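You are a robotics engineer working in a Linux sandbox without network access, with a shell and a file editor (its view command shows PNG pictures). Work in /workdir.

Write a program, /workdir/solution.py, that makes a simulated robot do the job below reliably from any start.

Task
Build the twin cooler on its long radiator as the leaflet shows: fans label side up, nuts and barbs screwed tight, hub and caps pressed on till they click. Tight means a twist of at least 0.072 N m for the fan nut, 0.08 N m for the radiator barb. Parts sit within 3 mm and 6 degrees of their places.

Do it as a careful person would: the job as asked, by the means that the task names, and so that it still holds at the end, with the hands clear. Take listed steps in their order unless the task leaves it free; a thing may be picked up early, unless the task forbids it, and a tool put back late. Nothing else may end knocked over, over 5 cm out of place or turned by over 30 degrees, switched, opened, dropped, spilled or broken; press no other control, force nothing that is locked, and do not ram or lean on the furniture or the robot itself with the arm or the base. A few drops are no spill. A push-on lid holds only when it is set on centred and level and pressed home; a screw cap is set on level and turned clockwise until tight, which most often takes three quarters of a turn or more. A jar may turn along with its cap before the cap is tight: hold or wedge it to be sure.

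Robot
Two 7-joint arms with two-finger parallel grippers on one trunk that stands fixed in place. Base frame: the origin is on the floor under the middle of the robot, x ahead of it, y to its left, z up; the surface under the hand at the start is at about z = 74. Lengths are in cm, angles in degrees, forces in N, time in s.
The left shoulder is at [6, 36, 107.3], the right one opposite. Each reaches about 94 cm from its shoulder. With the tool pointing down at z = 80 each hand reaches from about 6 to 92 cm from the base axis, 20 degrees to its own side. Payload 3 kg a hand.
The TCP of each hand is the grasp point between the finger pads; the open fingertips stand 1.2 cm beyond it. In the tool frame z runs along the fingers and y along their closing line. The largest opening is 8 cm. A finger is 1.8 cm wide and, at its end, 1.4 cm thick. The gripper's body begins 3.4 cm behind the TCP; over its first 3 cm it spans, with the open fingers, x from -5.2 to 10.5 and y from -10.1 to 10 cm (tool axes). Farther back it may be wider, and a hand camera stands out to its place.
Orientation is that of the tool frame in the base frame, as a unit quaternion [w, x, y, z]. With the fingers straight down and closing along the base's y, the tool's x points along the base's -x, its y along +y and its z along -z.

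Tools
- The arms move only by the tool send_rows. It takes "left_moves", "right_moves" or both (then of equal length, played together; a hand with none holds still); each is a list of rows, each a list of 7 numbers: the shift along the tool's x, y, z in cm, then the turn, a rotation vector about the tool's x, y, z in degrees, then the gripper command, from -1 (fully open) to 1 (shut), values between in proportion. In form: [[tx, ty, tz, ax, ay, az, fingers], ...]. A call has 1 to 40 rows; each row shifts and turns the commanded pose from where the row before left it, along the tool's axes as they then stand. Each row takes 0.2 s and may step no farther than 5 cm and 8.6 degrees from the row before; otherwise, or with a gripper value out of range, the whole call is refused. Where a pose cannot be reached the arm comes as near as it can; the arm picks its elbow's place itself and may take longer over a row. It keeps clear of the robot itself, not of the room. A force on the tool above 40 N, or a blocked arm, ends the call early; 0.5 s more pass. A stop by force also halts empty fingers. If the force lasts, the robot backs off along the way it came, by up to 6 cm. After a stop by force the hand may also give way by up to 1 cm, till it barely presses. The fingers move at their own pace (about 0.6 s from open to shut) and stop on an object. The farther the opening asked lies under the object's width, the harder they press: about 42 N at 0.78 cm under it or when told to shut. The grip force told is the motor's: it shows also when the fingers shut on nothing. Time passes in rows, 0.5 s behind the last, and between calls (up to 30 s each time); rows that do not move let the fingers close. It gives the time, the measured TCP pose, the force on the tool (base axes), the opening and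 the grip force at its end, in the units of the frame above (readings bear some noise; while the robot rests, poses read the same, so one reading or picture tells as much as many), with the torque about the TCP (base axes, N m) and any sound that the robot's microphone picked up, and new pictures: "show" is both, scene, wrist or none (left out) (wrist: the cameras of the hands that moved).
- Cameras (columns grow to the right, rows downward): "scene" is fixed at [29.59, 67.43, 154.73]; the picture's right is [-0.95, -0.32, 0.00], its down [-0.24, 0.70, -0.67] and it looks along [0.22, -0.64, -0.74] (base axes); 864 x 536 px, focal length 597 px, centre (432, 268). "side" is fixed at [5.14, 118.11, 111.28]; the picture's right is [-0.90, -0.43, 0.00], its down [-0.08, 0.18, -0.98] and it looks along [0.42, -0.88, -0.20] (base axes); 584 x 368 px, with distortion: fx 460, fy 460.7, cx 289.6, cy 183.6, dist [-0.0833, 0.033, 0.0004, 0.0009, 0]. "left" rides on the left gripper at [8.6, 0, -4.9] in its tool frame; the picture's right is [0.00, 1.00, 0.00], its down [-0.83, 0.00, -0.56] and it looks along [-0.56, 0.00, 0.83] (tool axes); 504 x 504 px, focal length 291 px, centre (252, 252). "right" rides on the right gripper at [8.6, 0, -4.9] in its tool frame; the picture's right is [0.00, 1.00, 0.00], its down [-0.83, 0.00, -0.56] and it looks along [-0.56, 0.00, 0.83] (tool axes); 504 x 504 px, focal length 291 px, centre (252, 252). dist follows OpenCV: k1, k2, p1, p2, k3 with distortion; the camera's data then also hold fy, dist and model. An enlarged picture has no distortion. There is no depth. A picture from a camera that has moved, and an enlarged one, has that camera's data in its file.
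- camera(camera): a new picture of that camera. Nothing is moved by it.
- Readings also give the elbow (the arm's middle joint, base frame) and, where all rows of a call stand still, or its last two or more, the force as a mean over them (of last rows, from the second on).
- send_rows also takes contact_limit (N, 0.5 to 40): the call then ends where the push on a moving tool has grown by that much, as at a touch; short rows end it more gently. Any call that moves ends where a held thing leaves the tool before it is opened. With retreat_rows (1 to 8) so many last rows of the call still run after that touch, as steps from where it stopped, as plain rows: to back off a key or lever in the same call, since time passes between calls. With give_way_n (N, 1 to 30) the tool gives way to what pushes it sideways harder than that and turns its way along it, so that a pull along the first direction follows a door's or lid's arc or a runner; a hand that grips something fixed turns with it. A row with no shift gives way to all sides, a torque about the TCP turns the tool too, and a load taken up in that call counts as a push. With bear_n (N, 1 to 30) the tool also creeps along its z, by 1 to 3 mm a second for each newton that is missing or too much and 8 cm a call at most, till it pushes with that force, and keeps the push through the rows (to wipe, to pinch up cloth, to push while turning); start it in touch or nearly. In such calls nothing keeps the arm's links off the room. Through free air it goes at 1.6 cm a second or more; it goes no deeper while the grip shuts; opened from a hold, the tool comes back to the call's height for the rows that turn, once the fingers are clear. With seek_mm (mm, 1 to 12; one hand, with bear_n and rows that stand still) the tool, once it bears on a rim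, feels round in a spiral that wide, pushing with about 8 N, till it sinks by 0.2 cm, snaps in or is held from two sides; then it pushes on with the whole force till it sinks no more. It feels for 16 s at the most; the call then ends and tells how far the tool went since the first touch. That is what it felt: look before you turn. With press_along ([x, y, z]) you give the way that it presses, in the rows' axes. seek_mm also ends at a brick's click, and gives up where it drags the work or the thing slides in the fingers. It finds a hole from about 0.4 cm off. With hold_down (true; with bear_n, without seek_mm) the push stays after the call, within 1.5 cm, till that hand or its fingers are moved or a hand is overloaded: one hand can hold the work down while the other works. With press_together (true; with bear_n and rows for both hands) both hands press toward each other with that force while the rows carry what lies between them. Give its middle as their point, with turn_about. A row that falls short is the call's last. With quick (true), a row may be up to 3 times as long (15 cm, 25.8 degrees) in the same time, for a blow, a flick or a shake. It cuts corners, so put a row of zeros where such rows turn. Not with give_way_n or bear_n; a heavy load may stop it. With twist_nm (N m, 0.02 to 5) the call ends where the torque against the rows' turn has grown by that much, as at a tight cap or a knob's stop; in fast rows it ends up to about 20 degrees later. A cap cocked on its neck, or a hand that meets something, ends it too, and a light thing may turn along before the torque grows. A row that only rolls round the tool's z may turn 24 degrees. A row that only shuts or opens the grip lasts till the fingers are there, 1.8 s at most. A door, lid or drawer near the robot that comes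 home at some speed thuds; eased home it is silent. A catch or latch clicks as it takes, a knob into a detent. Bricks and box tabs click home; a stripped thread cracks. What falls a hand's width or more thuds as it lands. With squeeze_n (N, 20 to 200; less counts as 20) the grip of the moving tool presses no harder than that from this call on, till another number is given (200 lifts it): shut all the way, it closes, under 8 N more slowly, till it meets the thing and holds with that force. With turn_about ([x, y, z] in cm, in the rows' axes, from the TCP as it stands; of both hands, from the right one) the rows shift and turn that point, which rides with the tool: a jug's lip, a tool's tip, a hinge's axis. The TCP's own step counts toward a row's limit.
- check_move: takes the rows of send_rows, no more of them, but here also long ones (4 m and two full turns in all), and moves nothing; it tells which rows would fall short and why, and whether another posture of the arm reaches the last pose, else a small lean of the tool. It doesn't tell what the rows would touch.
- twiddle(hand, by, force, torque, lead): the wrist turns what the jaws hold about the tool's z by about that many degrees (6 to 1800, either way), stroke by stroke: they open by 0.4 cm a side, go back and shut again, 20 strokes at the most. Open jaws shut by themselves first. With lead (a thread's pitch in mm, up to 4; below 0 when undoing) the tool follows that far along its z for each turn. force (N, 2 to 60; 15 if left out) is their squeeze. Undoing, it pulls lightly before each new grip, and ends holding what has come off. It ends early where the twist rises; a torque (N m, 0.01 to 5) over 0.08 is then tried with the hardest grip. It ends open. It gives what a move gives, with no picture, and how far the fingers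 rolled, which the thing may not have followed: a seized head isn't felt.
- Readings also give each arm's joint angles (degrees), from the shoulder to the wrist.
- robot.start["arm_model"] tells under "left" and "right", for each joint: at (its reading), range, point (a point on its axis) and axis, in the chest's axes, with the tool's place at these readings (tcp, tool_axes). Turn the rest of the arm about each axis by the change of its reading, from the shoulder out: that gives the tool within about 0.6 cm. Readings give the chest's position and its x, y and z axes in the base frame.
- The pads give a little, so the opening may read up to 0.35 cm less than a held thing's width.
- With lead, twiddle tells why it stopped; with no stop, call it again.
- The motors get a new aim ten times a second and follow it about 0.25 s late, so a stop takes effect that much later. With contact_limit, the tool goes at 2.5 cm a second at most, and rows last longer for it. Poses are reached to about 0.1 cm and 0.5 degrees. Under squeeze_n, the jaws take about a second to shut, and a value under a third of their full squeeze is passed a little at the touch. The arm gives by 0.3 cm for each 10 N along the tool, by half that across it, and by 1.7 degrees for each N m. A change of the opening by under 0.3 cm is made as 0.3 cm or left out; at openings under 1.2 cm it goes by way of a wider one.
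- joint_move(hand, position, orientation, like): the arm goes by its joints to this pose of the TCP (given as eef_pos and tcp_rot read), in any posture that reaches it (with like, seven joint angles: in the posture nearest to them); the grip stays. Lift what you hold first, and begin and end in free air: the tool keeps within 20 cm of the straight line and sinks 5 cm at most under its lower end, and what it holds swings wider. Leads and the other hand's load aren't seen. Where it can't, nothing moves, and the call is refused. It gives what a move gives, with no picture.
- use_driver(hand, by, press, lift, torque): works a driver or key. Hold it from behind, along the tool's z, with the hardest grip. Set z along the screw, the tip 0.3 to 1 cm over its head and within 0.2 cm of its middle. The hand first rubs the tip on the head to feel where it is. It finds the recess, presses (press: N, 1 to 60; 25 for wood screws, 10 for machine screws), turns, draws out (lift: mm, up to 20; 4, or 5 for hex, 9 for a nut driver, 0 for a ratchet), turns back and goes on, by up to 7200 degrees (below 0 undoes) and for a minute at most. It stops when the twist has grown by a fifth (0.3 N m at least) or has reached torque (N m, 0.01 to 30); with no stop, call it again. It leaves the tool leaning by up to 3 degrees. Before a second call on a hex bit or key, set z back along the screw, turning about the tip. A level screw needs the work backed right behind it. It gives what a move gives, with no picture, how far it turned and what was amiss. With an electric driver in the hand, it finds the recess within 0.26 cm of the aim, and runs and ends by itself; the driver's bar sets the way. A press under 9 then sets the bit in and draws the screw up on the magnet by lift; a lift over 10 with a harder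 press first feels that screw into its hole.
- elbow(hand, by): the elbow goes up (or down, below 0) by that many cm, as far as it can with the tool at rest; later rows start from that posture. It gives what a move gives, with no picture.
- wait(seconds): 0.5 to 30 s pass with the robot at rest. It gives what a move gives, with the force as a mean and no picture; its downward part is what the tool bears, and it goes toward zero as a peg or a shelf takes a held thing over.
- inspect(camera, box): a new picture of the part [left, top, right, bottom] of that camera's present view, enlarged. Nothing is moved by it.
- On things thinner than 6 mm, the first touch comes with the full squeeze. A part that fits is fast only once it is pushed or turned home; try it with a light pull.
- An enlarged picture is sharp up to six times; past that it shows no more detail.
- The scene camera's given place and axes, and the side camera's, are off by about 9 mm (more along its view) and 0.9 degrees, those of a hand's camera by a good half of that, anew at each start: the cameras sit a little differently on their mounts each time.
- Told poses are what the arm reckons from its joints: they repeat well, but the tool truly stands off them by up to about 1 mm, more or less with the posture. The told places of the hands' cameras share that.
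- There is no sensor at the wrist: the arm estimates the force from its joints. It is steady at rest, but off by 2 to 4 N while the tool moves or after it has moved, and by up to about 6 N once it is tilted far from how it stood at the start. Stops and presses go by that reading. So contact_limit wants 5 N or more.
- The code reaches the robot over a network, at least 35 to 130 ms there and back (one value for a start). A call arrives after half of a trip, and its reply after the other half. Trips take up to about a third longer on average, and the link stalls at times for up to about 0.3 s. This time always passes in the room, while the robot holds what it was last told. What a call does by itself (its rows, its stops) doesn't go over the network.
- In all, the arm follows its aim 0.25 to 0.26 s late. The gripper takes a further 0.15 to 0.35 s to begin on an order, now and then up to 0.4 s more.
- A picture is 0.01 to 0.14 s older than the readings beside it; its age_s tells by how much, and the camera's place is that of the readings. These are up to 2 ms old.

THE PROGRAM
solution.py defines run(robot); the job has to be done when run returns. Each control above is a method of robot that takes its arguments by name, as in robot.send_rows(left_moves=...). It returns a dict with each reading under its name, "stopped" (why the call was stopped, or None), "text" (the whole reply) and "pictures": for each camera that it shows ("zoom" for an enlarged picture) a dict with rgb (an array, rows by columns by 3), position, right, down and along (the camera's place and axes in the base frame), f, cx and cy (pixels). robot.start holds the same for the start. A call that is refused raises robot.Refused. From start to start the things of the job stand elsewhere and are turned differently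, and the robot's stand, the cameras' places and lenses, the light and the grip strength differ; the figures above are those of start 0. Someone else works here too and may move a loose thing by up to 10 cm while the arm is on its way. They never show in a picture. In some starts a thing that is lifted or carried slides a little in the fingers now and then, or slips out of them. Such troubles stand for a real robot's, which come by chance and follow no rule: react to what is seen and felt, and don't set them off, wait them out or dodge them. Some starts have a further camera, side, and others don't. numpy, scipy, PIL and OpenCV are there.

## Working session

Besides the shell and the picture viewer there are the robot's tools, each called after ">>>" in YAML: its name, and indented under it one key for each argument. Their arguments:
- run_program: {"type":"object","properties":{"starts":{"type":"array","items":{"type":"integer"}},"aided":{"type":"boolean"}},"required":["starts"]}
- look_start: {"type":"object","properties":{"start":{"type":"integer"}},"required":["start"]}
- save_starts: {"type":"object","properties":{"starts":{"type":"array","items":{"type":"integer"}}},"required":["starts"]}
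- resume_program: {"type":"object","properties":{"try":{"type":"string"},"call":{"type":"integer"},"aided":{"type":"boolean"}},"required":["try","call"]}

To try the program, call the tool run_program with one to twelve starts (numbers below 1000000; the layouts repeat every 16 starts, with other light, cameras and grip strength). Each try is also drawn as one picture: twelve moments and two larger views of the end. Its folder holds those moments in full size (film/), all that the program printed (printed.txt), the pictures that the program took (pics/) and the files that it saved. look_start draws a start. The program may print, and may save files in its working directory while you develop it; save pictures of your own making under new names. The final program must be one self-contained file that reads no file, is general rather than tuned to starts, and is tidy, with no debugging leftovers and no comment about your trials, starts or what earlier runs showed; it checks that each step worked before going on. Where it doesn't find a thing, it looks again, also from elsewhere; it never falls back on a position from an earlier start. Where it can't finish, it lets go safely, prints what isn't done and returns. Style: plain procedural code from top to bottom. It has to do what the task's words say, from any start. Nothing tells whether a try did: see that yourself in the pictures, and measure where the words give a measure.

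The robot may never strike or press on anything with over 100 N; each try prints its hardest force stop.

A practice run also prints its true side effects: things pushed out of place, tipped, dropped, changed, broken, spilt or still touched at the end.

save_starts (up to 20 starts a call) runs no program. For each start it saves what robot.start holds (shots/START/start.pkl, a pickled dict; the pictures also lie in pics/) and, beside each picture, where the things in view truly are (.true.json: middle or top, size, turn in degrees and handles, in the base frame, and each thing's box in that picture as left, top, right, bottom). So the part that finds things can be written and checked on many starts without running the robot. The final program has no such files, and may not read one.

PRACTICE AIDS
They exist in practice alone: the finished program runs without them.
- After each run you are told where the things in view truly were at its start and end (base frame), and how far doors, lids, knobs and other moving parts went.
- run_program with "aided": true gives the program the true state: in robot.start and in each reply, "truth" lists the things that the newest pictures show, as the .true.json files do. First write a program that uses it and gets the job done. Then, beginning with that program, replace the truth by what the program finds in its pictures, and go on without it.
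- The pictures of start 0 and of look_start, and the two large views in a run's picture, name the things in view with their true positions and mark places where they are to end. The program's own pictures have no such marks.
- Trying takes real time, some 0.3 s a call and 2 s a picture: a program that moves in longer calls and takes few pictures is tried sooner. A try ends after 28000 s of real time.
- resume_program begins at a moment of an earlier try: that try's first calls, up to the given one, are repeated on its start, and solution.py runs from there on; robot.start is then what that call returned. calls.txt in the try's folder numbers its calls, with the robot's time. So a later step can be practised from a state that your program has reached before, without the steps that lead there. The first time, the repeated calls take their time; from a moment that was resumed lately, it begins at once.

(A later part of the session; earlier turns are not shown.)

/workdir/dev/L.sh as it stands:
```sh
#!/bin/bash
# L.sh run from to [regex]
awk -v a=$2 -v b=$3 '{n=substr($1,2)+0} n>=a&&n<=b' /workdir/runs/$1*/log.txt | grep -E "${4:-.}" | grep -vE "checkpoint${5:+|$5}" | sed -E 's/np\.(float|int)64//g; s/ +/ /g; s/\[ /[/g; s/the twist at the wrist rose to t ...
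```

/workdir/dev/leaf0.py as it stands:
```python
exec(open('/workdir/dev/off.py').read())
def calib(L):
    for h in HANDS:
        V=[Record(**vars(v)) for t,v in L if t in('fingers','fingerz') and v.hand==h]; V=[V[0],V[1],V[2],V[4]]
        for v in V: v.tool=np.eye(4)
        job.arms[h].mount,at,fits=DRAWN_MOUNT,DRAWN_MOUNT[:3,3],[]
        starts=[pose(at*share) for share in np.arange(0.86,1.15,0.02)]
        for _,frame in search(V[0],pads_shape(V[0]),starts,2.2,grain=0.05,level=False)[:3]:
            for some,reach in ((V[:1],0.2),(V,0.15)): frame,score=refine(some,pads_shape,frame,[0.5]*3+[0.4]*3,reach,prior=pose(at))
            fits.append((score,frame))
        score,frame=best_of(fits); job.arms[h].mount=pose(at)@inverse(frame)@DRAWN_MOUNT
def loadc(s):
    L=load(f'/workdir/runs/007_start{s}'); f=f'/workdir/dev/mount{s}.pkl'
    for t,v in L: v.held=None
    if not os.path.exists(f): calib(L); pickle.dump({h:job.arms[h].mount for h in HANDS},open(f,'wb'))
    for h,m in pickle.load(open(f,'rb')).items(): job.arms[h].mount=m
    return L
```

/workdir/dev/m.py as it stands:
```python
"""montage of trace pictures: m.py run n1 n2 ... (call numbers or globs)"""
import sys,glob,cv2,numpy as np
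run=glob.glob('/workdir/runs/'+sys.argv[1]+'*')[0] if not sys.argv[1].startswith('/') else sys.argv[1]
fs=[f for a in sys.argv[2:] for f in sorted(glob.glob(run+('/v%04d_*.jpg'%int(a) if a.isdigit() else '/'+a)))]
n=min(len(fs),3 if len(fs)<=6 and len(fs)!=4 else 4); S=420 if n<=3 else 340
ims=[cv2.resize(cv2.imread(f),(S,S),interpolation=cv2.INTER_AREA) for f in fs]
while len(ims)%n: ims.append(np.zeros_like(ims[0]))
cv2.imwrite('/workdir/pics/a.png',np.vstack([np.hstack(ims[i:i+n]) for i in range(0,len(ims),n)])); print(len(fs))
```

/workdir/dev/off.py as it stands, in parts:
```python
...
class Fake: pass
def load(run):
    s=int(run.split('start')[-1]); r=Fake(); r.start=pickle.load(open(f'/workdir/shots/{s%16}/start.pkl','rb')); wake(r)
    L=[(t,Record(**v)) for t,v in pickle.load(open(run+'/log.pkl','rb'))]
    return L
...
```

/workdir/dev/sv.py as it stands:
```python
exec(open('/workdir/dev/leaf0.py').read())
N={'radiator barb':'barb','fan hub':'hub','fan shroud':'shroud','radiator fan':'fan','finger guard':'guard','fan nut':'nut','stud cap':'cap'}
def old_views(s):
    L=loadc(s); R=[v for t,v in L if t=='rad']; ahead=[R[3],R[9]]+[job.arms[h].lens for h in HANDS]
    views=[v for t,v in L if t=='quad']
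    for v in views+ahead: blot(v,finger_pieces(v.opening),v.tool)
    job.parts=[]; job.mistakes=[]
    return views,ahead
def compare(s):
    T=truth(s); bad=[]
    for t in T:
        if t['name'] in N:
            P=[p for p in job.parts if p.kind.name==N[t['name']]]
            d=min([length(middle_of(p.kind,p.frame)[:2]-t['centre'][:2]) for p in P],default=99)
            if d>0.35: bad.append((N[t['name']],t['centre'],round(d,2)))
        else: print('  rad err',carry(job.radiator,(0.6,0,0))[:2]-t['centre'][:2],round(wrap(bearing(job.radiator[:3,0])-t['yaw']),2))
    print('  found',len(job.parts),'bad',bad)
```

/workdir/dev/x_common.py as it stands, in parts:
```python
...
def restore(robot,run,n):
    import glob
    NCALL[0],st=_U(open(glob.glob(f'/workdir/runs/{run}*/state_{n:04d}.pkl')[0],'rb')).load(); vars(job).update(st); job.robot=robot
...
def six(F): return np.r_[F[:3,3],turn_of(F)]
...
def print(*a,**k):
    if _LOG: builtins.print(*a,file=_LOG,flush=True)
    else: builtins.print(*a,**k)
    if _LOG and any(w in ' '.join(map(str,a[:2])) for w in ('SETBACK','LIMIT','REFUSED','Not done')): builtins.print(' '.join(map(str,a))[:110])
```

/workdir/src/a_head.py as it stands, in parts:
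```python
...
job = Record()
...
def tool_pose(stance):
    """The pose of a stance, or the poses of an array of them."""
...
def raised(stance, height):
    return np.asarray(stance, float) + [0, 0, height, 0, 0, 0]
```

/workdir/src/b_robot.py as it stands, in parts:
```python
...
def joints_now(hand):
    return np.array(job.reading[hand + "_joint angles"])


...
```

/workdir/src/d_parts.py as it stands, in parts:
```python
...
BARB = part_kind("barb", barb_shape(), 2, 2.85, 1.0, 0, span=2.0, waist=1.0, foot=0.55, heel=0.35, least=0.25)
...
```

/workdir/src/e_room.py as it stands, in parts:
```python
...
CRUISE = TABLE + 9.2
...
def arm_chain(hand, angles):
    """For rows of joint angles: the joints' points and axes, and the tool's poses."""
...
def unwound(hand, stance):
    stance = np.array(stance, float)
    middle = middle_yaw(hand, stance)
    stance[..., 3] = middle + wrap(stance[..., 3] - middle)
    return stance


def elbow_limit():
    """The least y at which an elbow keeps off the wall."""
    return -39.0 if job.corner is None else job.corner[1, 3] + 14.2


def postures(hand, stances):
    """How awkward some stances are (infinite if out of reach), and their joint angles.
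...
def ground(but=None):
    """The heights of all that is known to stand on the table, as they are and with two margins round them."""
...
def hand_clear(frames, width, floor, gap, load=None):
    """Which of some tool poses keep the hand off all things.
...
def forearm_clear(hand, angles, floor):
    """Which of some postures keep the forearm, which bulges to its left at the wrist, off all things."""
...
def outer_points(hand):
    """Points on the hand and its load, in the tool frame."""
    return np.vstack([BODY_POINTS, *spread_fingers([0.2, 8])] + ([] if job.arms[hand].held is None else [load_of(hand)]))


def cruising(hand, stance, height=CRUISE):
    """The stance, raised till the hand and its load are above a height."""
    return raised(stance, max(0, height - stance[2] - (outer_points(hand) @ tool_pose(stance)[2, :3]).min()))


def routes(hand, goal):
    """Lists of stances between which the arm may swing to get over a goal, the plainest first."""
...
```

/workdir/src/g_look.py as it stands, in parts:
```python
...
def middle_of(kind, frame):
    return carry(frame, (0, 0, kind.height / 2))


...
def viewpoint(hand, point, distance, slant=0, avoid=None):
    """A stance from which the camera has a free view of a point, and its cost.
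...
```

```bash
cd /workdir; ls runs/022_start17/film | head -20 | tr '\n' ' '; python3 dev/m.py 022_start17 510 522 547 586; sed -n '72,78p;436,444p' runs/022_start17/calls.txt | tr '\n' ';'; echo; echo 18; dev/L.sh 022_start18 50 58 "cand hub|strip"; echo 19;  dev/L.sh 022_start19 57 290 "plan|set |SETB|study|shut" | awk '!s[$0]++' | head -48
```

```text
00_0s.png 01_35s.png 02_81s.png 03_125s.png 04_179s.png 05_224s.png 06_329s.png 07_417s.png 08_587s.png 09_827s.png 10_918s.png 11_1065s.png 4
72 83.0 s send_rows;73 83.1 s camera;74 83.2 s inspect;75 84.1 s send_rows;76 86.5 s send_rows;77 87.7 s joint_move;78 88.5 s send_rows;436 779.1 s camera;437 779.1 s camera;438 779.4 s inspect;439 779.4 s inspect;440 779.5 s inspect;441 780.4 s send_rows;442 781.6 s send_rows;443 784.2 s joint_move;444 785.0 s send_rows;
18
[54] strip 0.81 [45.64 -40. 73.89 0.05 -0.06 -0.00]
[54] strip 0.64 [45.49 32.95 74.04 -0.05 -0.14 0.08 ]
[54] cand hub [49.6 30. ] 0.13 0.18 90.0
19
[65] study barb 0.57 [55.43 -45.92 74.97] 90.03
[65] plan barb ['left', 'right'] right ('right', 'shift', (2), (7.73))
[72] shut 1.82 2.0 [-0.04 -0.01 -0.02 ]
[80] set [61.92 -45.57 75.31 -80. -0.66 0.02] False [1.1, -1.2, -1.4] 89.75
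[94] study barb 0.57 [61.90 -44.54 74.98] 90.00
[94] plan barb ['left', 'right'] right ('right', 'shift', (2), (7.41))
[101] shut 1.82 2.0 [0.01 0.07 -0.01]
[109] set [61.92 -45.52 75.31 -80. -0.08 0.10] False [1.8, -1.2, -1.3] 89.69
[123] study barb 0.55 [61.45 -44.62 74.93] 90.01
[123] plan barb ['left', 'right'] right ('right', 'shift', (2), (7.43))
[130] shut 1.84 2.0 [-0.01 0.00 0.01]
[138] set [61.91 -45.54 75.34 -80. -1.00 0.25] False [2.0, -1.8, -1.6] 89.97
[152] study barb 0.62 [60.10 -44.86 74.97] 90.00
[152] plan barb ['left', 'right'] right ('right', 'shift', (2), (7.5))
[159] shut 1.84 2.0 [0.04 0.00 0.00]
[167] set [61.93 -45.59 75.36 -80. -0.28 -0.16] False [1.4, 0.5, -2.3] 89.94
[181] study barb 0.51 [61.26 -44.57 74.96] 89.99
[181] plan barb ['left', 'right'] right ('right', 'shift', (2), (7.44))
[188] shut 1.84 2.0 [0.02 0.00 -0.05]
[196] set [61.93 -45.57 75.28 -80. -0.22 -0.16] False [1.2, -0.5, -1.1] 89.60
[210] study barb 0.63 [61.58 -44.66 74.93] 90.01
[210] plan barb ['left', 'right'] right ('right', 'shift', (2), (7.43))
[217] shut 1.84 2.0 [-0.00 0.00 -0.04]
[225] set [61.93 -45.58 75.29 -80. -0.22 -0.08] False [1.6, 0.4, -1.5] 90.10
[239] study barb 0.52 [61.24 -44.66 74.93 ] 90.01
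[239] plan barb ['left', 'right'] right ('right', 'shift', (2), (7.44))
[246] shut 1.84 2.0 [0.01 0.00 -0.03]
[254] set [61.92 -45.50 75.37 -80. -0.51 -0.25] False [1.2, -2.4, -0.6] 89.88
[268] study barb 0.54 [62.60 -44.45 74.99] 90.01
[268] plan barb ['left', 'right'] right ('right', 'shift', (2), (7.37))
[275] shut 1.84 2.0 [-0.02 0.03 -0.01 ]
[283] set [61.90 -45.48 75.28 -80. -0.14 0.10] False [1.9, -1.3, -1.3] 89.69
[285] SETBACK the barb could not be got ready
```

View /workdir/pics/a.png

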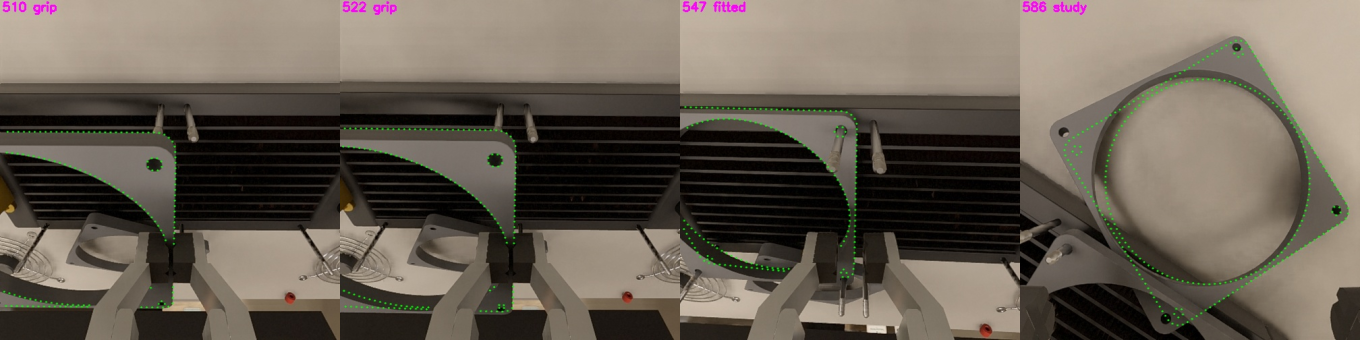

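```bash
cd /workdir; echo 19; dev/L.sh 022_start19 286 470 "plan|set |SETB|study|NOT|cand barb|way" | awk '!s[$0]++' | tail -18; echo 20; dev/L.sh 022_start20 57 225 "plan|set |SETB|study|NOT|cand barb|way|hover" | awk '!s[$0]++' | tail -22; echo 23;  dev/L.sh 022_start23 410 470 "plan|set |SETB|study|NOT|cand hub|way|hover" | awk '!s[$0]++'; cat dev/rm.py
```

```text
19
[385] study barb 0.61 [62.04 -44.45 75.05] 90.01
[385] plan barb ['left', 'right'] right ('right', 'shift', (2), (7.4))
[398] NOT ARRIVED right [0.02 0.03 -5.74 0.41 0.10 -0.14 ] [2.8, -1.2, -0.3] ['time: 557.6', "right joints allow a turn about the tool's z of: [90.0, 
[398] SETBACK the barb slipped out
[433] cand barb [68. -43.] 0.83 0.43 90.01
[433] cand barb [61.6 -45.2] 0.64 0.24 89.99
[433] cand barb [64. 31.] 0.34 0.14 90.0
[433] cand barb [64. -41.2] 0.31 0.27 89.99
[433] cand barb [59.4 30.6] 0.30 0.15 89.99
[441] study barb 0.66 [68.09 -44.75 74.95] 89.95
[441] plan barb ['left', 'right'] right ('right', 'shift', (2), (7.29))
[456] set [55.91 -46.50 75.34 -100. -1.18 0.00] True [2.1, 0.4, -1.4] 90.12
[458] SETBACK there is no free way for the right hand
[459] SETBACK there is no free way for the right hand
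[460] SETBACK there is no free way for the right hand
[461] SETBACK there is no free way for the right hand
[462] SETBACK there is no free way for the right hand
[463] SETBACK there is no free way for the right hand
20
[63] plan barb ['right'] right ('right', 'shift', (2), (7.5))
[67] hover shift [82.50 -41.22 75.32 -17.96 0. 0. ] 0.68 [-0.06 0.04 0.00 0.01 -0.05 -4.09]
[78] set [72.10 -52.56 75.44 -80. -1.13 0.13] False [1.2, 0.7, 0.1] 90.70
[90] study barb 0.59 [89.42 -43.59 74.91] 90.00
[90] plan barb ['right'] right ('right', 'turn', (1), (4.73))
[94] hover turn [88.28 -42.35 75.49 132.60 41. 0. ] 0.57 [-0.01 -0.00 -0.01 0.13 0.08 17.63]
[105] set [46.34 -38.29 75.98 140. -31. -0.12] False [-1.0, -0.3, -1.3] 18.93
[115] study barb 0.44 [46.42 -38.29 74.01] 0.03
[115] plan barb ['right'] right ('right', 'fit', 0, (0.16))
[119] hover fit [46.42 -38.29 75.76 111.37 0.00 -0.03] 0.54 [0.01 -0.00 -0.05 0.08 0.02 -1.37]
[133] way right [62.53 -22.31 78.83 197.11 0.51 0.58] 130
[142] set on barb 0.42 False [0.7, 0.4, 1.0]
[173] study barb 0.60 [71.90 -53.60 74.97] 89.98
[173] plan barb ['right'] right ('right', 'turn', (1), (4.82))
[179] hover turn [71.60 -51.94 75.67 100.07 41. 0. ] 0.01 [-0.00 -0.00 -0.00 0.32 0.14 -4.63]
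[179] SETBACK the barb is not where it was
[214] cand barb [79. -56.6] 0.78 0.57 90.00
[214] cand barb [83.2 59.8] 0.53 0.19 90.00
[214] cand barb [82.8 57.2] 0.49 0.18 89.99
[214] cand barb [42.6 57.2] 0.48 0.27 89.99
[218] SETBACK there is no free way for the right hand
[223] SETBACK there is no free way for the right hand
23
[423] study hub 0.04 [92.19 15.25 74.00] 0.00
[423] SETBACK the hub is not where it was
[459] cand hub [97.8 13.4] 0.99 0.63 90.00
[459] cand hub [97.6 11.6] 0.81 0.60 0.00
[459] cand hub [96.8 14.8] 0.70 0.40 90.0
[459] cand hub [96.2 12.8] 0.45 0.60 0.00
[464] study hub 0.67 [97.09 12.89 74.61] 90.55
[464] plan hub ['left', 'right'] left None
[464] SETBACK no hub can be gripped
[469] study hub 0.79 [97.02 12.91 74.63] 90.07
[469] plan hub ['left', 'right'] left None
[469] SETBACK no hub can be gripped
exec(open('/workdir/dev/sv.py').read())
def room(s):
    r=Fake(); r.start=pickle.load(open(f'/workdir/shots/{s%16}/start.pkl','rb')); wake(r)
    job.radiator,job.corner,F,P=pickle.load(open(f'/workdir/dev/room{s}.pkl','rb'))
    if s in (11,13) and not os.path.exists(f'/workdir/dev/room{s}.new'): job.radiator=job.radiator@flat(1.2,0,0,180)
    job.fixtures=[([WALL],F[0]),(LEAFLET.solids,F[1])]+[(STRIPS[int(f[1,3]<job.radiator[1,3])].solids,f) for f in F[2:]]
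    job.parts=[Record(kind=KINDS_[n],frame=f,seat=None,grip=None,sure=False) for n,f in P]
def why(hand,st,width,floor):
    fr=tool_pose(st[None]); aw,_=postures(hand,st[None])
    return 'B%.1f F%.2f A%.1f'%(headroom(floor.wide,fr,BODY_POINTS)[0],headroom(floor.near,fr,spread_fingers(width))[0],aw[0])
def planmap(floor,marks=(),box=(25,100,-70,55),k=1):
    i0,j0=cells(np.array([box[0],box[2]],float)); i1,j1=cells(np.array([box[1],box[3]],float))
    h=floor.bare[i0:i1,j0:j1]-TABLE; im=np.dstack([255-np.clip(70*np.sqrt(h)+40*(h>0.01),0,255)]*3).astype(np.uint8)
    im=cv2.resize(im,None,fx=k,fy=k,interpolation=cv2.INTER_NEAREST)
    for p in marks: cv2.circle(im,(int((p[1]-box[2])/CELL*k),int((p[0]-box[0])/CELL*k)),12,(255,0,0),1)
    return im[::-1,::-1].copy()
```

```bash
cd /workdir; dev/L.sh 022_start22 290 470 "plan|set |SETB|NOT|way|hover|pressed|shut" | awk '!s[$0]++' ; dev/L.sh 022_start22 1370 1400 "plan|set |SETB|NOT|way|hover|pressed|shut|study" | awk '!s[$0]++'; grep -h "stops so far" runs/022_start22/log.txt | head -2 | cut -c1-300; grep -c twiddle runs/022_start22/log.txt;  dev/L.sh 022_start22 0 2000 "twiddle.*TQ" | head -20
```

```text
[292] set [62.47 22.40 75.44 40. -15.03 -0.24] False [-3.3, -2.1, 2.6] 89.85
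[303] plan hub ['left', 'right'] left ('left', 'turn', (1), (3.52))
[307] hover turn [62.65 22.51 75.52 -139.39 -31. 0.03] 0.84 [0.02 0.07 -0.04 -0.02 -0.09 0.03]
[309] SETBACK the fingers did not get down beside the hub
[318] plan hub ['left', 'right'] left ('left', 'turn', (1), (3.58))
[322] hover turn [62.64 22.46 75.46 40.45 47. -0.00] 0.86 [0.03 0.01 0.06 -0.01 -0.05 0.00]
[325] shut 4.34 4.4 [0.02 -0.01 0.04]
[333] set [63.90 22.53 76.20 -80. -31. -0.24] True [0.7, 2.3, -0.7] 11.84
[343] plan hub ['left', 'right'] left ('left', 'fit', 0, (-1.0))
[347] hover fit [64.01 22.08 75.63 -170.31 0.01 0.07] 0.86 [0.01 0.04 -0.02 -0.09 0.00 0.12]
[350] shut 1.54 1.6 [0.00 0.02 -0.01]
[361] way left [52.10 9.71 78.61 -180.30 -0.24 0.48] 10
[369] set on hub 0.68 False [0.3, 1.2, -1.4]
[377] set on hub 0.65 False [0.5, 1.1, 0.4]
[385] set on hub 0.73 False [-1.6, 1.0, -0.2]
[393] set on hub 0.63 False [1.2, -0.3, -1.8]
[402] set on hub 0.71 False [0.7, 0.1, -0.3]
[402] SETBACK the hub did not go on
[408] set [64.02 17.99 75.53 -180. -2.39 0.30] False [-0.1, 1.8, 0.1] 0.14
[418] plan hub ['left', 'right'] left ('left', 'fit', 0, (-1.0))
[422] hover fit [63.98 17.87 75.56 -180.23 -0.04 0.00] 0.86 [0.05 0.00 0.05 -0.11 0.11 0.19]
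[425] shut 1.54 1.6 [-0.00 0.02 -0.00]
[436] way left [52.07 9.64 78.54 -179.78 -0.28 -0.01] 10
[444] set on hub 0.66 False [-0.8, 0.5, -0.7]
[452] set on hub 0.20 False [0.6, 0.5, -0.6]
[454] pressed True 0.11 [0.0, 0.2, -0.2]
[461] plan shroud ['left', 'right'] right ('right', 'fit', 0, (-0.46))
[465] hover fit [36.90 -1.65 75.32 -3.30 -0.00 -0.00] 0.64 [0.03 -0.01 0.01 -0.04 0.03 -0.02]
[468] shut 0.22 0.25 [-0.02 -0.01 0.00]
[1376] study cap 0.73 [36.22 -48.12 74.56] 90.06
[1376] plan cap ['left', 'right'] right ('right', 'shift', (2), (10.28))
[1379] hover shift [36.95 -47.95 75.32 -77.11 0. 0. ] 0.87 [-0.03 0.02 0.00 0.17 0.04 -1.31]
[1381] NOT ARRIVED right [1.14 0.40 -0.26 -0.09 0.07 0.22] [-2.1, -2.0, 2.3] ['time: 2475.5', "right joints allow a turn about the tool's z of: [110.0
[1382] shut 0.0 1.5 [0.15 1.23 0.27]
[1383] SETBACK the cap was not gripped
[1394] study cap 0.6 [37.44 -48.37 74.56] 89.97
[1394] plan cap ['left', 'right'] right ('right', 'shift', (2), (10.28))
[1398] hover shift [37.46 -48.79 75.47 92.14 45. 0. ] 0.87 [0. 0.04 0.04 0.14 -0.10 69.23]
[1308] NOT ARRIVED right [-0.109  0.024 -0.287 -0.112  0.042 -0.069] [-3.2, -3.5, -0.7] ['time: 2365.6', "right joints allow a turn about the tool's z of: [280.0, -140.0]", 'stops so far: 1, the hardest at 40 N', 'stopped in row 1 (right hand): the force on the tool passed its limit at 40 N (the rea
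[1381] NOT ARRIVED right [ 1.141  0.408 -0.264 -0.09   0.071  0.225] [-2.1, -2.0, 2.3] ['time: 2475.5', "right joints allow a turn about the tool's z of: [110.0, -320.0]", 'the right forearm leant on something, up to 37 N', 'hardest press of base, trunk or arm so far: 36 N', 'stops so far: 2, the ha
88
```

```bash
cd /workdir; cat /tmp/t.py; cat dev/sv.py dev/off.py | head -70; ls runs/022_start19/*.pkl; python3 - <<'EOF'
import pickle,numpy as np
s=pickle.load(open('shots/0/start.pkl','rb')); m=s['arm_model']['right']
np.set_printoptions(precision=2,suppress=True)
print(np.array(m['range']).T); p=np.array(m['point']); print(np.linalg.norm(np.diff(p,axis=0),axis=1),np.linalg.norm(p[-1]-m['tcp']), np.linalg.norm(p[5]-m['tcp']))
EOF
```

```text
exec(open('/workdir/dev/rm.py').read())
ims=[]
for s in [int(a) for a in sys.argv[1:]]:
    room(s); print('start',s,end=''); t0=time.time()
    for p in job.parts: p.frame=set_level(p.kind,p.frame)[0]
    for kind,skill,seats in STEPS:
        out=[]
        for seat in seats:
            fitters=hands_for(kind,seat); loose=[p for p in job.parts if p.kind is kind and p.seat is None]
            if not loose: continue
            ch=[best_grip(kind,p.frame,ground(p),fitters) for p in loose]
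            i=np.argmin([(c.cost if c else 99)+length((p.frame-job.radiator@seat)[:3,3])/25 for p,c in zip(loose,ch)]); c=ch[i]
            out.append(''.join(h[0] for h in fitters)+':'+(f'{c.hand[0]}{c.use[0]}{c.steps}/{c.cost-4*c.steps:.1f}' if c else 'NONE'+str(loose[i].frame[:2,3].round())))
            if c and c.use=='pry': print('\n    PRY',kind.name,loose[i].frame[:2,3],c.stance,round(c.span,2),round(c.width,2))
            if not c:
                p=loose[i]; m=middle_of(kind,p.frame); ims.append(planmap(ground(),[m],(m[0]-15,m[0]+15,m[1]-15,m[1]+15),2)[:296,:296])
            loose[i].seat=seat
        print(' ',kind.name,*out,end=';')
    print(round(time.time()-t0))
if ims: sheet(ims,n=4)
exec(open('/workdir/dev/leaf0.py').read())
N={'radiator barb':'barb','fan hub':'hub','fan shroud':'shroud','radiator fan':'fan','finger guard':'guard','fan nut':'nut','stud cap':'cap'}
def old_views(s):
    L=loadc(s); R=[v for t,v in L if t=='rad']; ahead=[R[3],R[9]]+[job.arms[h].lens for h in HANDS]
    views=[v for t,v in L if t=='quad']
    for v in views+ahead: blot(v,finger_pieces(v.opening),v.tool)
    job.parts=[]; job.mistakes=[]
    return views,ahead
def compare(s):
    T=truth(s); bad=[]
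    for t in T:
        if t['name'] in N:
            P=[p for p in job.parts if p.kind.name==N[t['name']]]
            d=min([length(middle_of(p.kind,p.frame)[:2]-t['centre'][:2]) for p in P],default=99)
            if d>0.35: bad.append((N[t['name']],t['centre'],round(d,2)))
        else: print('  rad err',carry(job.radiator,(0.6,0,0))[:2]-t['centre'][:2],round(wrap(bearing(job.radiator[:3,0])-t['yaw']),2))
    print('  found',len(job.parts),'bad',bad)
"""offline helpers"""
import sys, glob, pickle, json, numpy as np, cv2, time
from PIL import Image
np.set_printoptions(precision=2, suppress=True, linewidth=170)
exec(''.join(open(f).read() for f in sorted(glob.glob('/workdir/src/*.py'))))
class Fake: pass
def load(run):
    s=int(run.split('start')[-1]); r=Fake(); r.start=pickle.load(open(f'/workdir/shots/{s%16}/start.pkl','rb')); wake(r)
    L=[(t,Record(**v)) for t,v in pickle.load(open(run+'/log.pkl','rb'))]
    return L
def truth(s):
    T={}
    for c in ('scene','left','right','side'):
        for t in json.load(open(f'/workdir/shots/{s%16}/pics/000_{c}.true.json'))['things']: T[(t['name'],*t['centre'])]=t
    return list(T.values())
def sheet(ims,name='/workdir/pics/a.png',n=3,size=None,gamma=1):
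    ims=[cv2.resize(i,size,interpolation=cv2.INTER_AREA) if size else i for i in ims]
    ims=[(255*(i/255.)**gamma).astype(np.uint8) for i in ims]
    while len(ims)%n: ims.append(np.zeros_like(ims[0]))
    Image.fromarray(np.vstack([np.hstack(ims[i:i+n]) for i in range(0,len(ims),n)])).save(name)
def load_old(run):
    s=int(run.split('start')[-1]); r=Fake(); r.start=pickle.load(open(f'/workdir/shots/{s%16}/start.pkl','rb')); wake(r)
    out=[]
    for e in pickle.load(open(run+'/log.pkl','rb')):
        v=view_from(e['h'],e['pic']); v.opening=e['width']; out.append((e['tag'],v))
    return out
def draw(view,form,frame,screens=(),im=None,col=(0,255,0),gamma=0.7,scale=1,spacing=4):
    if im is None:
        im=(255*(view.rgb/255.)**gamma).astype(np.uint8)
        if scale!=1: im=cv2.resize(im,None,fx=scale,fy=scale,interpolation=cv2.INTER_CUBIC)
    e=outline(view,form(view) if callable(form) else form,frame,screens,spacing=spacing)
    for p,n,s in zip(e.pixels,e.normals,e.signs):
        q=(p+0.5)*scale-0.5
        cv2.circle(im,tuple(np.round(q*16).astype(int).tolist()),12,col if s==0 else ((255,0,0) if s>0 else (0,160,255)),-1,cv2.LINE_AA,4)
    return im
def rect(view,frame,xs,ys,z,res=40,gamma=0.6,grid=1):
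    X,Y=np.meshgrid(np.arange(xs[0],xs[1],1/res)+.5/res,np.arange(ys[1],ys[0],-1/res)-.5/res)
    px,_=project(view,carry(frame,np.dstack([X,Y,np.full_like(X,z)])))
    im=cv2.remap(view.rgb,px.astype(np.float32),None,cv2.INTER_CUBIC); im=(255*(im/255.)**gamma).astype(np.uint8)
    if grid:
        for x in np.arange(np.ceil(xs[0]/grid)*grid,xs[1],grid):
            for y in np.arange(np.ceil(ys[0]/grid)*grid,ys[1],grid):
                cv2.drawMarker(im,(int((x-xs[0])*res),int((ys[1]-y)*res)),(0,255,0) if abs(x*y)>1e-6 else (255,0,255),cv2.MARKER_CROSS,5,1)
    return im
exec(open('/workdir/dev/x_common.py').read())
def pic(run,n):
    f=glob.glob(f'/workdir/runs/{run}*/pics/{n:03d}_*.json')[0]; j=json.load(open(f)); j['rgb']=np.array(Image.open(f[:-4]+'png').convert('RGB')); return j
runs/022_start19/state_0000.pkl
runs/022_start19/state_0286.pkl
runs/022_start19/state_0399.pkl
runs/022_start19/state_0459.pkl
runs/022_start19/state_0460.pkl
runs/022_start19/state_0461.pkl
runs/022_start19/state_0462.pkl
runs/022_start19/state_0463.pkl
runs/022_start19/survey_0056.pkl
runs/022_start19/survey_0431.pkl
[[-164.  -99. -164.    6. -164.  -33. -209.]
 [ 164.   99.  164.  174.  164.  179.  119.]]
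[ 0.   31.6   8.25 39.28  0.   13.85] 10.000004999998751 22.49271437599295
```

```bash
cd /workdir; W=700 dev/L.sh 022_start22 1377 1384 "NOT|posture|REF"; sed -n '1375,1384p' runs/022_start22/calls.txt | tr '\n' ';'; grep -c "leant" runs/022*/log.txt; grep -h "posture off" runs/022*/log.txt | cut -c1-150 | head; cat >> dev/rm.py <<'EOF'
def state(run,n=None):
    d=glob.glob(f'/workdir/runs/{run}*')[0]; fs=sorted(glob.glob(d+'/state_*.pkl')); f=[f for f in fs if n is None or int(f[-8:-4])<=n][-1]
    restore(Fake(),run,int(f[-8:-4])); return f
EOF
cat > /tmp/a.py <<'EOF'
exec(open('/workdir/dev/rm.py').read())
print(state('022_start22',1380)); print('corner',six(job.corner),'limit',elbow_limit())
st=unwound('right',np.array([[36.95,-47.95,75.32,-77.11,0,0.]])); fl=ground()
for s in (st[0],raised(st[0],3),cruising('right',st[0])):
    c,a=postures('right',s[None]); P,A,T=arm_chain('right',a); print(s,c,a[0],'elbow',P[0,3],'wrist',P[0,4],forearm_clear('right',a,fl))
EOF
python3 /tmp/a.py
```

```text
[1381] NOT ARRIVED right [1.14 0.40 -0.26 -0.09 0.07 0.22] [-2.1, -2.0, 2.3] ['time: 2475.5', "right joints allow a turn about the tool's z of: [110.0, -320.0]", 'the right forearm leant on something, up to 37 N', 'hardest press of base, trunk or arm so far: 36 N', 'stops so far: 2, the hardest at 40 N', 'stopped in row 1 (right hand): the arm was blocked (forearm on something outside); the commanded pose is now the measured one']
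1375 2465.9 s send_rows;1376 2466.0 s inspect;1377 2469.0 s joint_move;1378 2472.1 s send_rows;1379 2472.2 s inspect;1380 2473.5 s send_rows;1381 2475.5 s send_rows;1382 2476.7 s send_rows;1383 2477.8 s send_rows;1384 2481.9 s send_rows;runs/022_start17/log.txt:0
runs/022_start18/log.txt:0
runs/022_start19/log.txt:0
runs/022_start20/log.txt:0
runs/022_start22/log.txt:1
runs/022_start23/log.txt:0
[139] posture off [-6.552 -0.065  6.7    0.326 -0.13  -0.547  0.257] [ 14.052  -1.435  -0.    145.774   0.13   35.647  93.943]
[140] posture off [-7.601  0.02   7.6    0.133 -0.297 -0.166 -0.039] [ 15.801   1.58   -0.    140.067  -8.903  46.366 -33.561]
[195] posture off [ 10.186   0.029 -10.     -0.025   0.645   0.152  -0.492] [-27.986   1.471  -0.    156.025 -24.945  16.848  68.292]
[259] posture off [-7.178  0.017  7.2    0.014 -0.275 -0.167  0.258] [ 14.978  -1.517  -0.    145.986  -8.625  35.367  91.742]
[260] posture off [-9.032  0.03   9.     0.146 -0.625 -0.306  0.589] [ 16.832   3.57   -0.    136.854 -11.575  52.106 -29.589]
[307] posture off [10.148 -0.007 -9.9    0.024  1.127  0.039 -0.677] [-28.048   1.507  -0.    155.976 -24.927  16.861  68.277]
[443] posture off [-0.426 -4.881  2.     8.763 -2.054 -3.589 19.92 ] [  39.226   55.081   -0.      65.237    0.154   59.489 -141.92 ]
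[84] posture off [-11.214  -0.002  11.1    -0.035  -0.603   0.069   0.403] [ 14.814   2.402  -0.    138.635  -3.697  48.631 -13.503]
[85] posture off [-9.883  0.095  9.8   -0.175  0.237  0.153 -0.303] [ 13.583  -1.595   0.    146.175   4.263  34.947  99.103]
[248] posture off [-10.906   0.064  11.     -0.047  -0.097  -0.046   0.174] [ -3.894   0.936  -0.    113.847  -2.203  99.146  -3.574]
/workdir/runs/022_start22/state_1368.pkl
corner [ 23.283 -52.8    74.      0.      0.      0.   ] limit -38.59964446613918
[ 36.95 -47.95  75.32 -77.11   0.     0.  ] [1.969] [ -7.366  19.451  -1.807 160.073  50.703   0.776  17.351] elbow [ 24.114 -38.6   134.354] wrist [ 32.525 -40.346  96.024] [ True]
[ 36.95 -47.95  78.32 -77.11   0.     0.  ] [1.877] [ -5.179  11.055  -9.356 165.175  24.524   4.308  38.294] elbow [ 19.87  -38.6   136.756] wrist [ 30.098 -42.43   99.024] [ True]
[ 36.95 -47.95  84.42 -77.11   0.     0.  ] [1.223] [-21.116  -5.123   0.    168.357   0.008  16.774  55.999] elbow [ 11.033 -37.94  139.513] wrist [ 28.743 -44.775 105.124] [ True]
```

```bash
cd /workdir; cat > /tmp/a.py <<'EOF'
exec(open('/workdir/dev/rm.py').read())
def diag(hand,goal,width):
    arm,floor=job.arms[hand],ground(); print('from',arm.stance,joints_now(hand),'to',goal)
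    for route in list(routes(hand,goal))[:24:2]:
        costs,angles=postures(hand,unwound(hand,route)); rise=route[0][2]>arm.stance[2]+0.01
        angles[0]=angles[0] if rise and np.isfinite(costs[0]) else joints_now(hand)
        way=np.vstack([np.linspace(a,b,int(np.abs(b-a).max()/2)+2) for a,b in zip(angles,angles[1:])]); P,_,T=arm_chain(hand,way)
        low=(T[:,2,:3]@outer_points(hand).T).min(1)+T[:,2,3]
        print(len(route),rise,costs,'low %.1f'%(low.min()-CRUISE),'elb %.1f'%(P[:,3,1].min()-elbow_limit()),''.join('.x'[int(not v)] for v in hand_clear(T,width,floor,0.6))[::3],''.join('.x'[int(not v)] for v in forearm_clear(hand,way,floor))[::3])
state('022_start19',459); print(six(job.corner)); p=[p for p in job.parts if p.kind is BARB]; print([six(q.frame) for q in p])
st,c=viewpoint('right',middle_of(BARB,p[0].frame),16,10); diag('right',st,8)
state('022_start20',219); print(six(job.corner)); p=[p for p in job.parts if p.kind is BARB and p.seat is None]; print([six(q.frame) for q in p])
st,c=viewpoint('right',middle_of(BARB,p[0].frame),16,10); print(st,c)
st2,c=viewpoint('right',middle_of(BARB,p[0].frame),16,52,(tool_pose(st)@job.arms['right'].mount)[:3,3]); print(st2,c); diag('right',st2,8)
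EOF
python3 /tmp/a.py
```

```text
[ 28.356 -52.831  74.      0.      0.      0.   ]
[array([ 55.684, -47.476,  74.996, -70.409,  61.896,  48.627]), array([  63.542,  -45.217,   75.   ,  121.577,   11.56 , -121.577])]
from [  55.85   -46.55    84.435 -100.227   -1.057    0.013] [ -5.   16.7  -6.4 135.5   1.7  27.9  87.6] to [ 58.152 -44.427  82.496  33.591  20.      0.   ]
2 True [0.097 0.131] low -0.8 elb 0.0 .........xxxxxxxxx.. ....................
2 True [0.126 0.124] low 2.9 elb -0.0 .........xxxxxxxxx... .....................
3 True [0.097 0.101 0.131] low 0.3 elb -0.0 .......xxxxxxxxxxxx.. .....................
3 True [0.126 0.074 0.124] low 4.0 elb -0.0 .......xxxxxxxxxxxxx. .....................
4 True [0.097   inf 0.035 0.131] low 0.3 elb 0.0 .............................. ..............................
4 True [0.109   inf 0.035 0.127] low 2.0 elb 0.0 .............................. ..............................
4 True [0.126   inf 0.035 0.124] low 4.0 elb -0.0 .............................. ..............................
4 True [0.128   inf 0.035 0.119] low 7.0 elb 0.1 ............................... ...............................
2 True [0.118 0.113] low 10.0 elb 0.6 ........xxxxxxxxxxx.. .....................
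2 True [0.097 0.103] low 23.0 elb 1.5 .........xxxxxxxxxxx.. ......................
3 True [0.118 0.034 0.113] low 11.0 elb 0.3 .......xxxxxxxxxxxxx.. ......................
3 True [0.097 0.03  0.103] low 24.0 elb 1.1 .......xxxxxxxxxxxxxx. ......................
[ 38.026 -57.891  74.      0.      0.      0.   ]
[array([  80.151,  -57.02 ,   75.   ,  117.483,   18.753, -117.483])]
[ 78.825 -52.375  81.804  88.566  34.      0.   ] 0.7549364945198699
[ 78.965 -54.671  83.022 -91.434 -22.      0.   ] 1.4525820164155179
from [ 78.825 -52.375  84.631  88.566  34.      0.   ] [ -5.7  51.4  -0.7  76.6 -41.   56.7 -69.8] to [ 78.965 -54.671  83.022 -91.434 -22.      0.   ]
2 True [0.347 0.659] low -2.1 elb 2.3 ........xxxxxxxxxxxxxxxx..... .............................
2 True [0.337 0.591] low 1.6 elb 2.6 ........xxxxxxxxxxxxxxxx..... .............................
3 True [0.347 0.155 0.659] low -0.2 elb 0.7 ..xxxxxxxxxxxxxxxxxxxxxxxx... .............................
3 True [0.337 0.188 0.591] low 3.5 elb 0.8 ..xxxxxxxxxxxxxxxxxxxxxxxx... .............................
4 True [0.347 0.188   inf 0.659] low 0.3 elb 2.3 ................................................... ...................................................
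4 True [0.342 0.188   inf 0.628] low 2.0 elb 2.4 ................................................... ...................................................
4 True [0.337 0.188   inf 0.591] low 4.0 elb 2.6 ................................................... ...................................................
4 True [0.329 0.188   inf 0.534] low 6.2 elb 2.8 ................................................... ...................................................
2 True [0.319 0.457] low 8.6 elb 3.0 ........xxxxxxxxxxxxxxxx..... .............................
2 True [0.292 0.332] low 21.6 elb 3.6 ........xxxxxxxxxxxxxxxx..... .............................
3 True [0.319 0.377 0.457] low 10.5 elb 1.0 ..xxxxxxxxxxxxxxxxxxxxxxxx.... ..............................
3 True [0.292   inf 0.332] low 18.0 elb 0.8 ..xxxxxxxxxxxxxxxxxxxxxxxxx... ..............................
```

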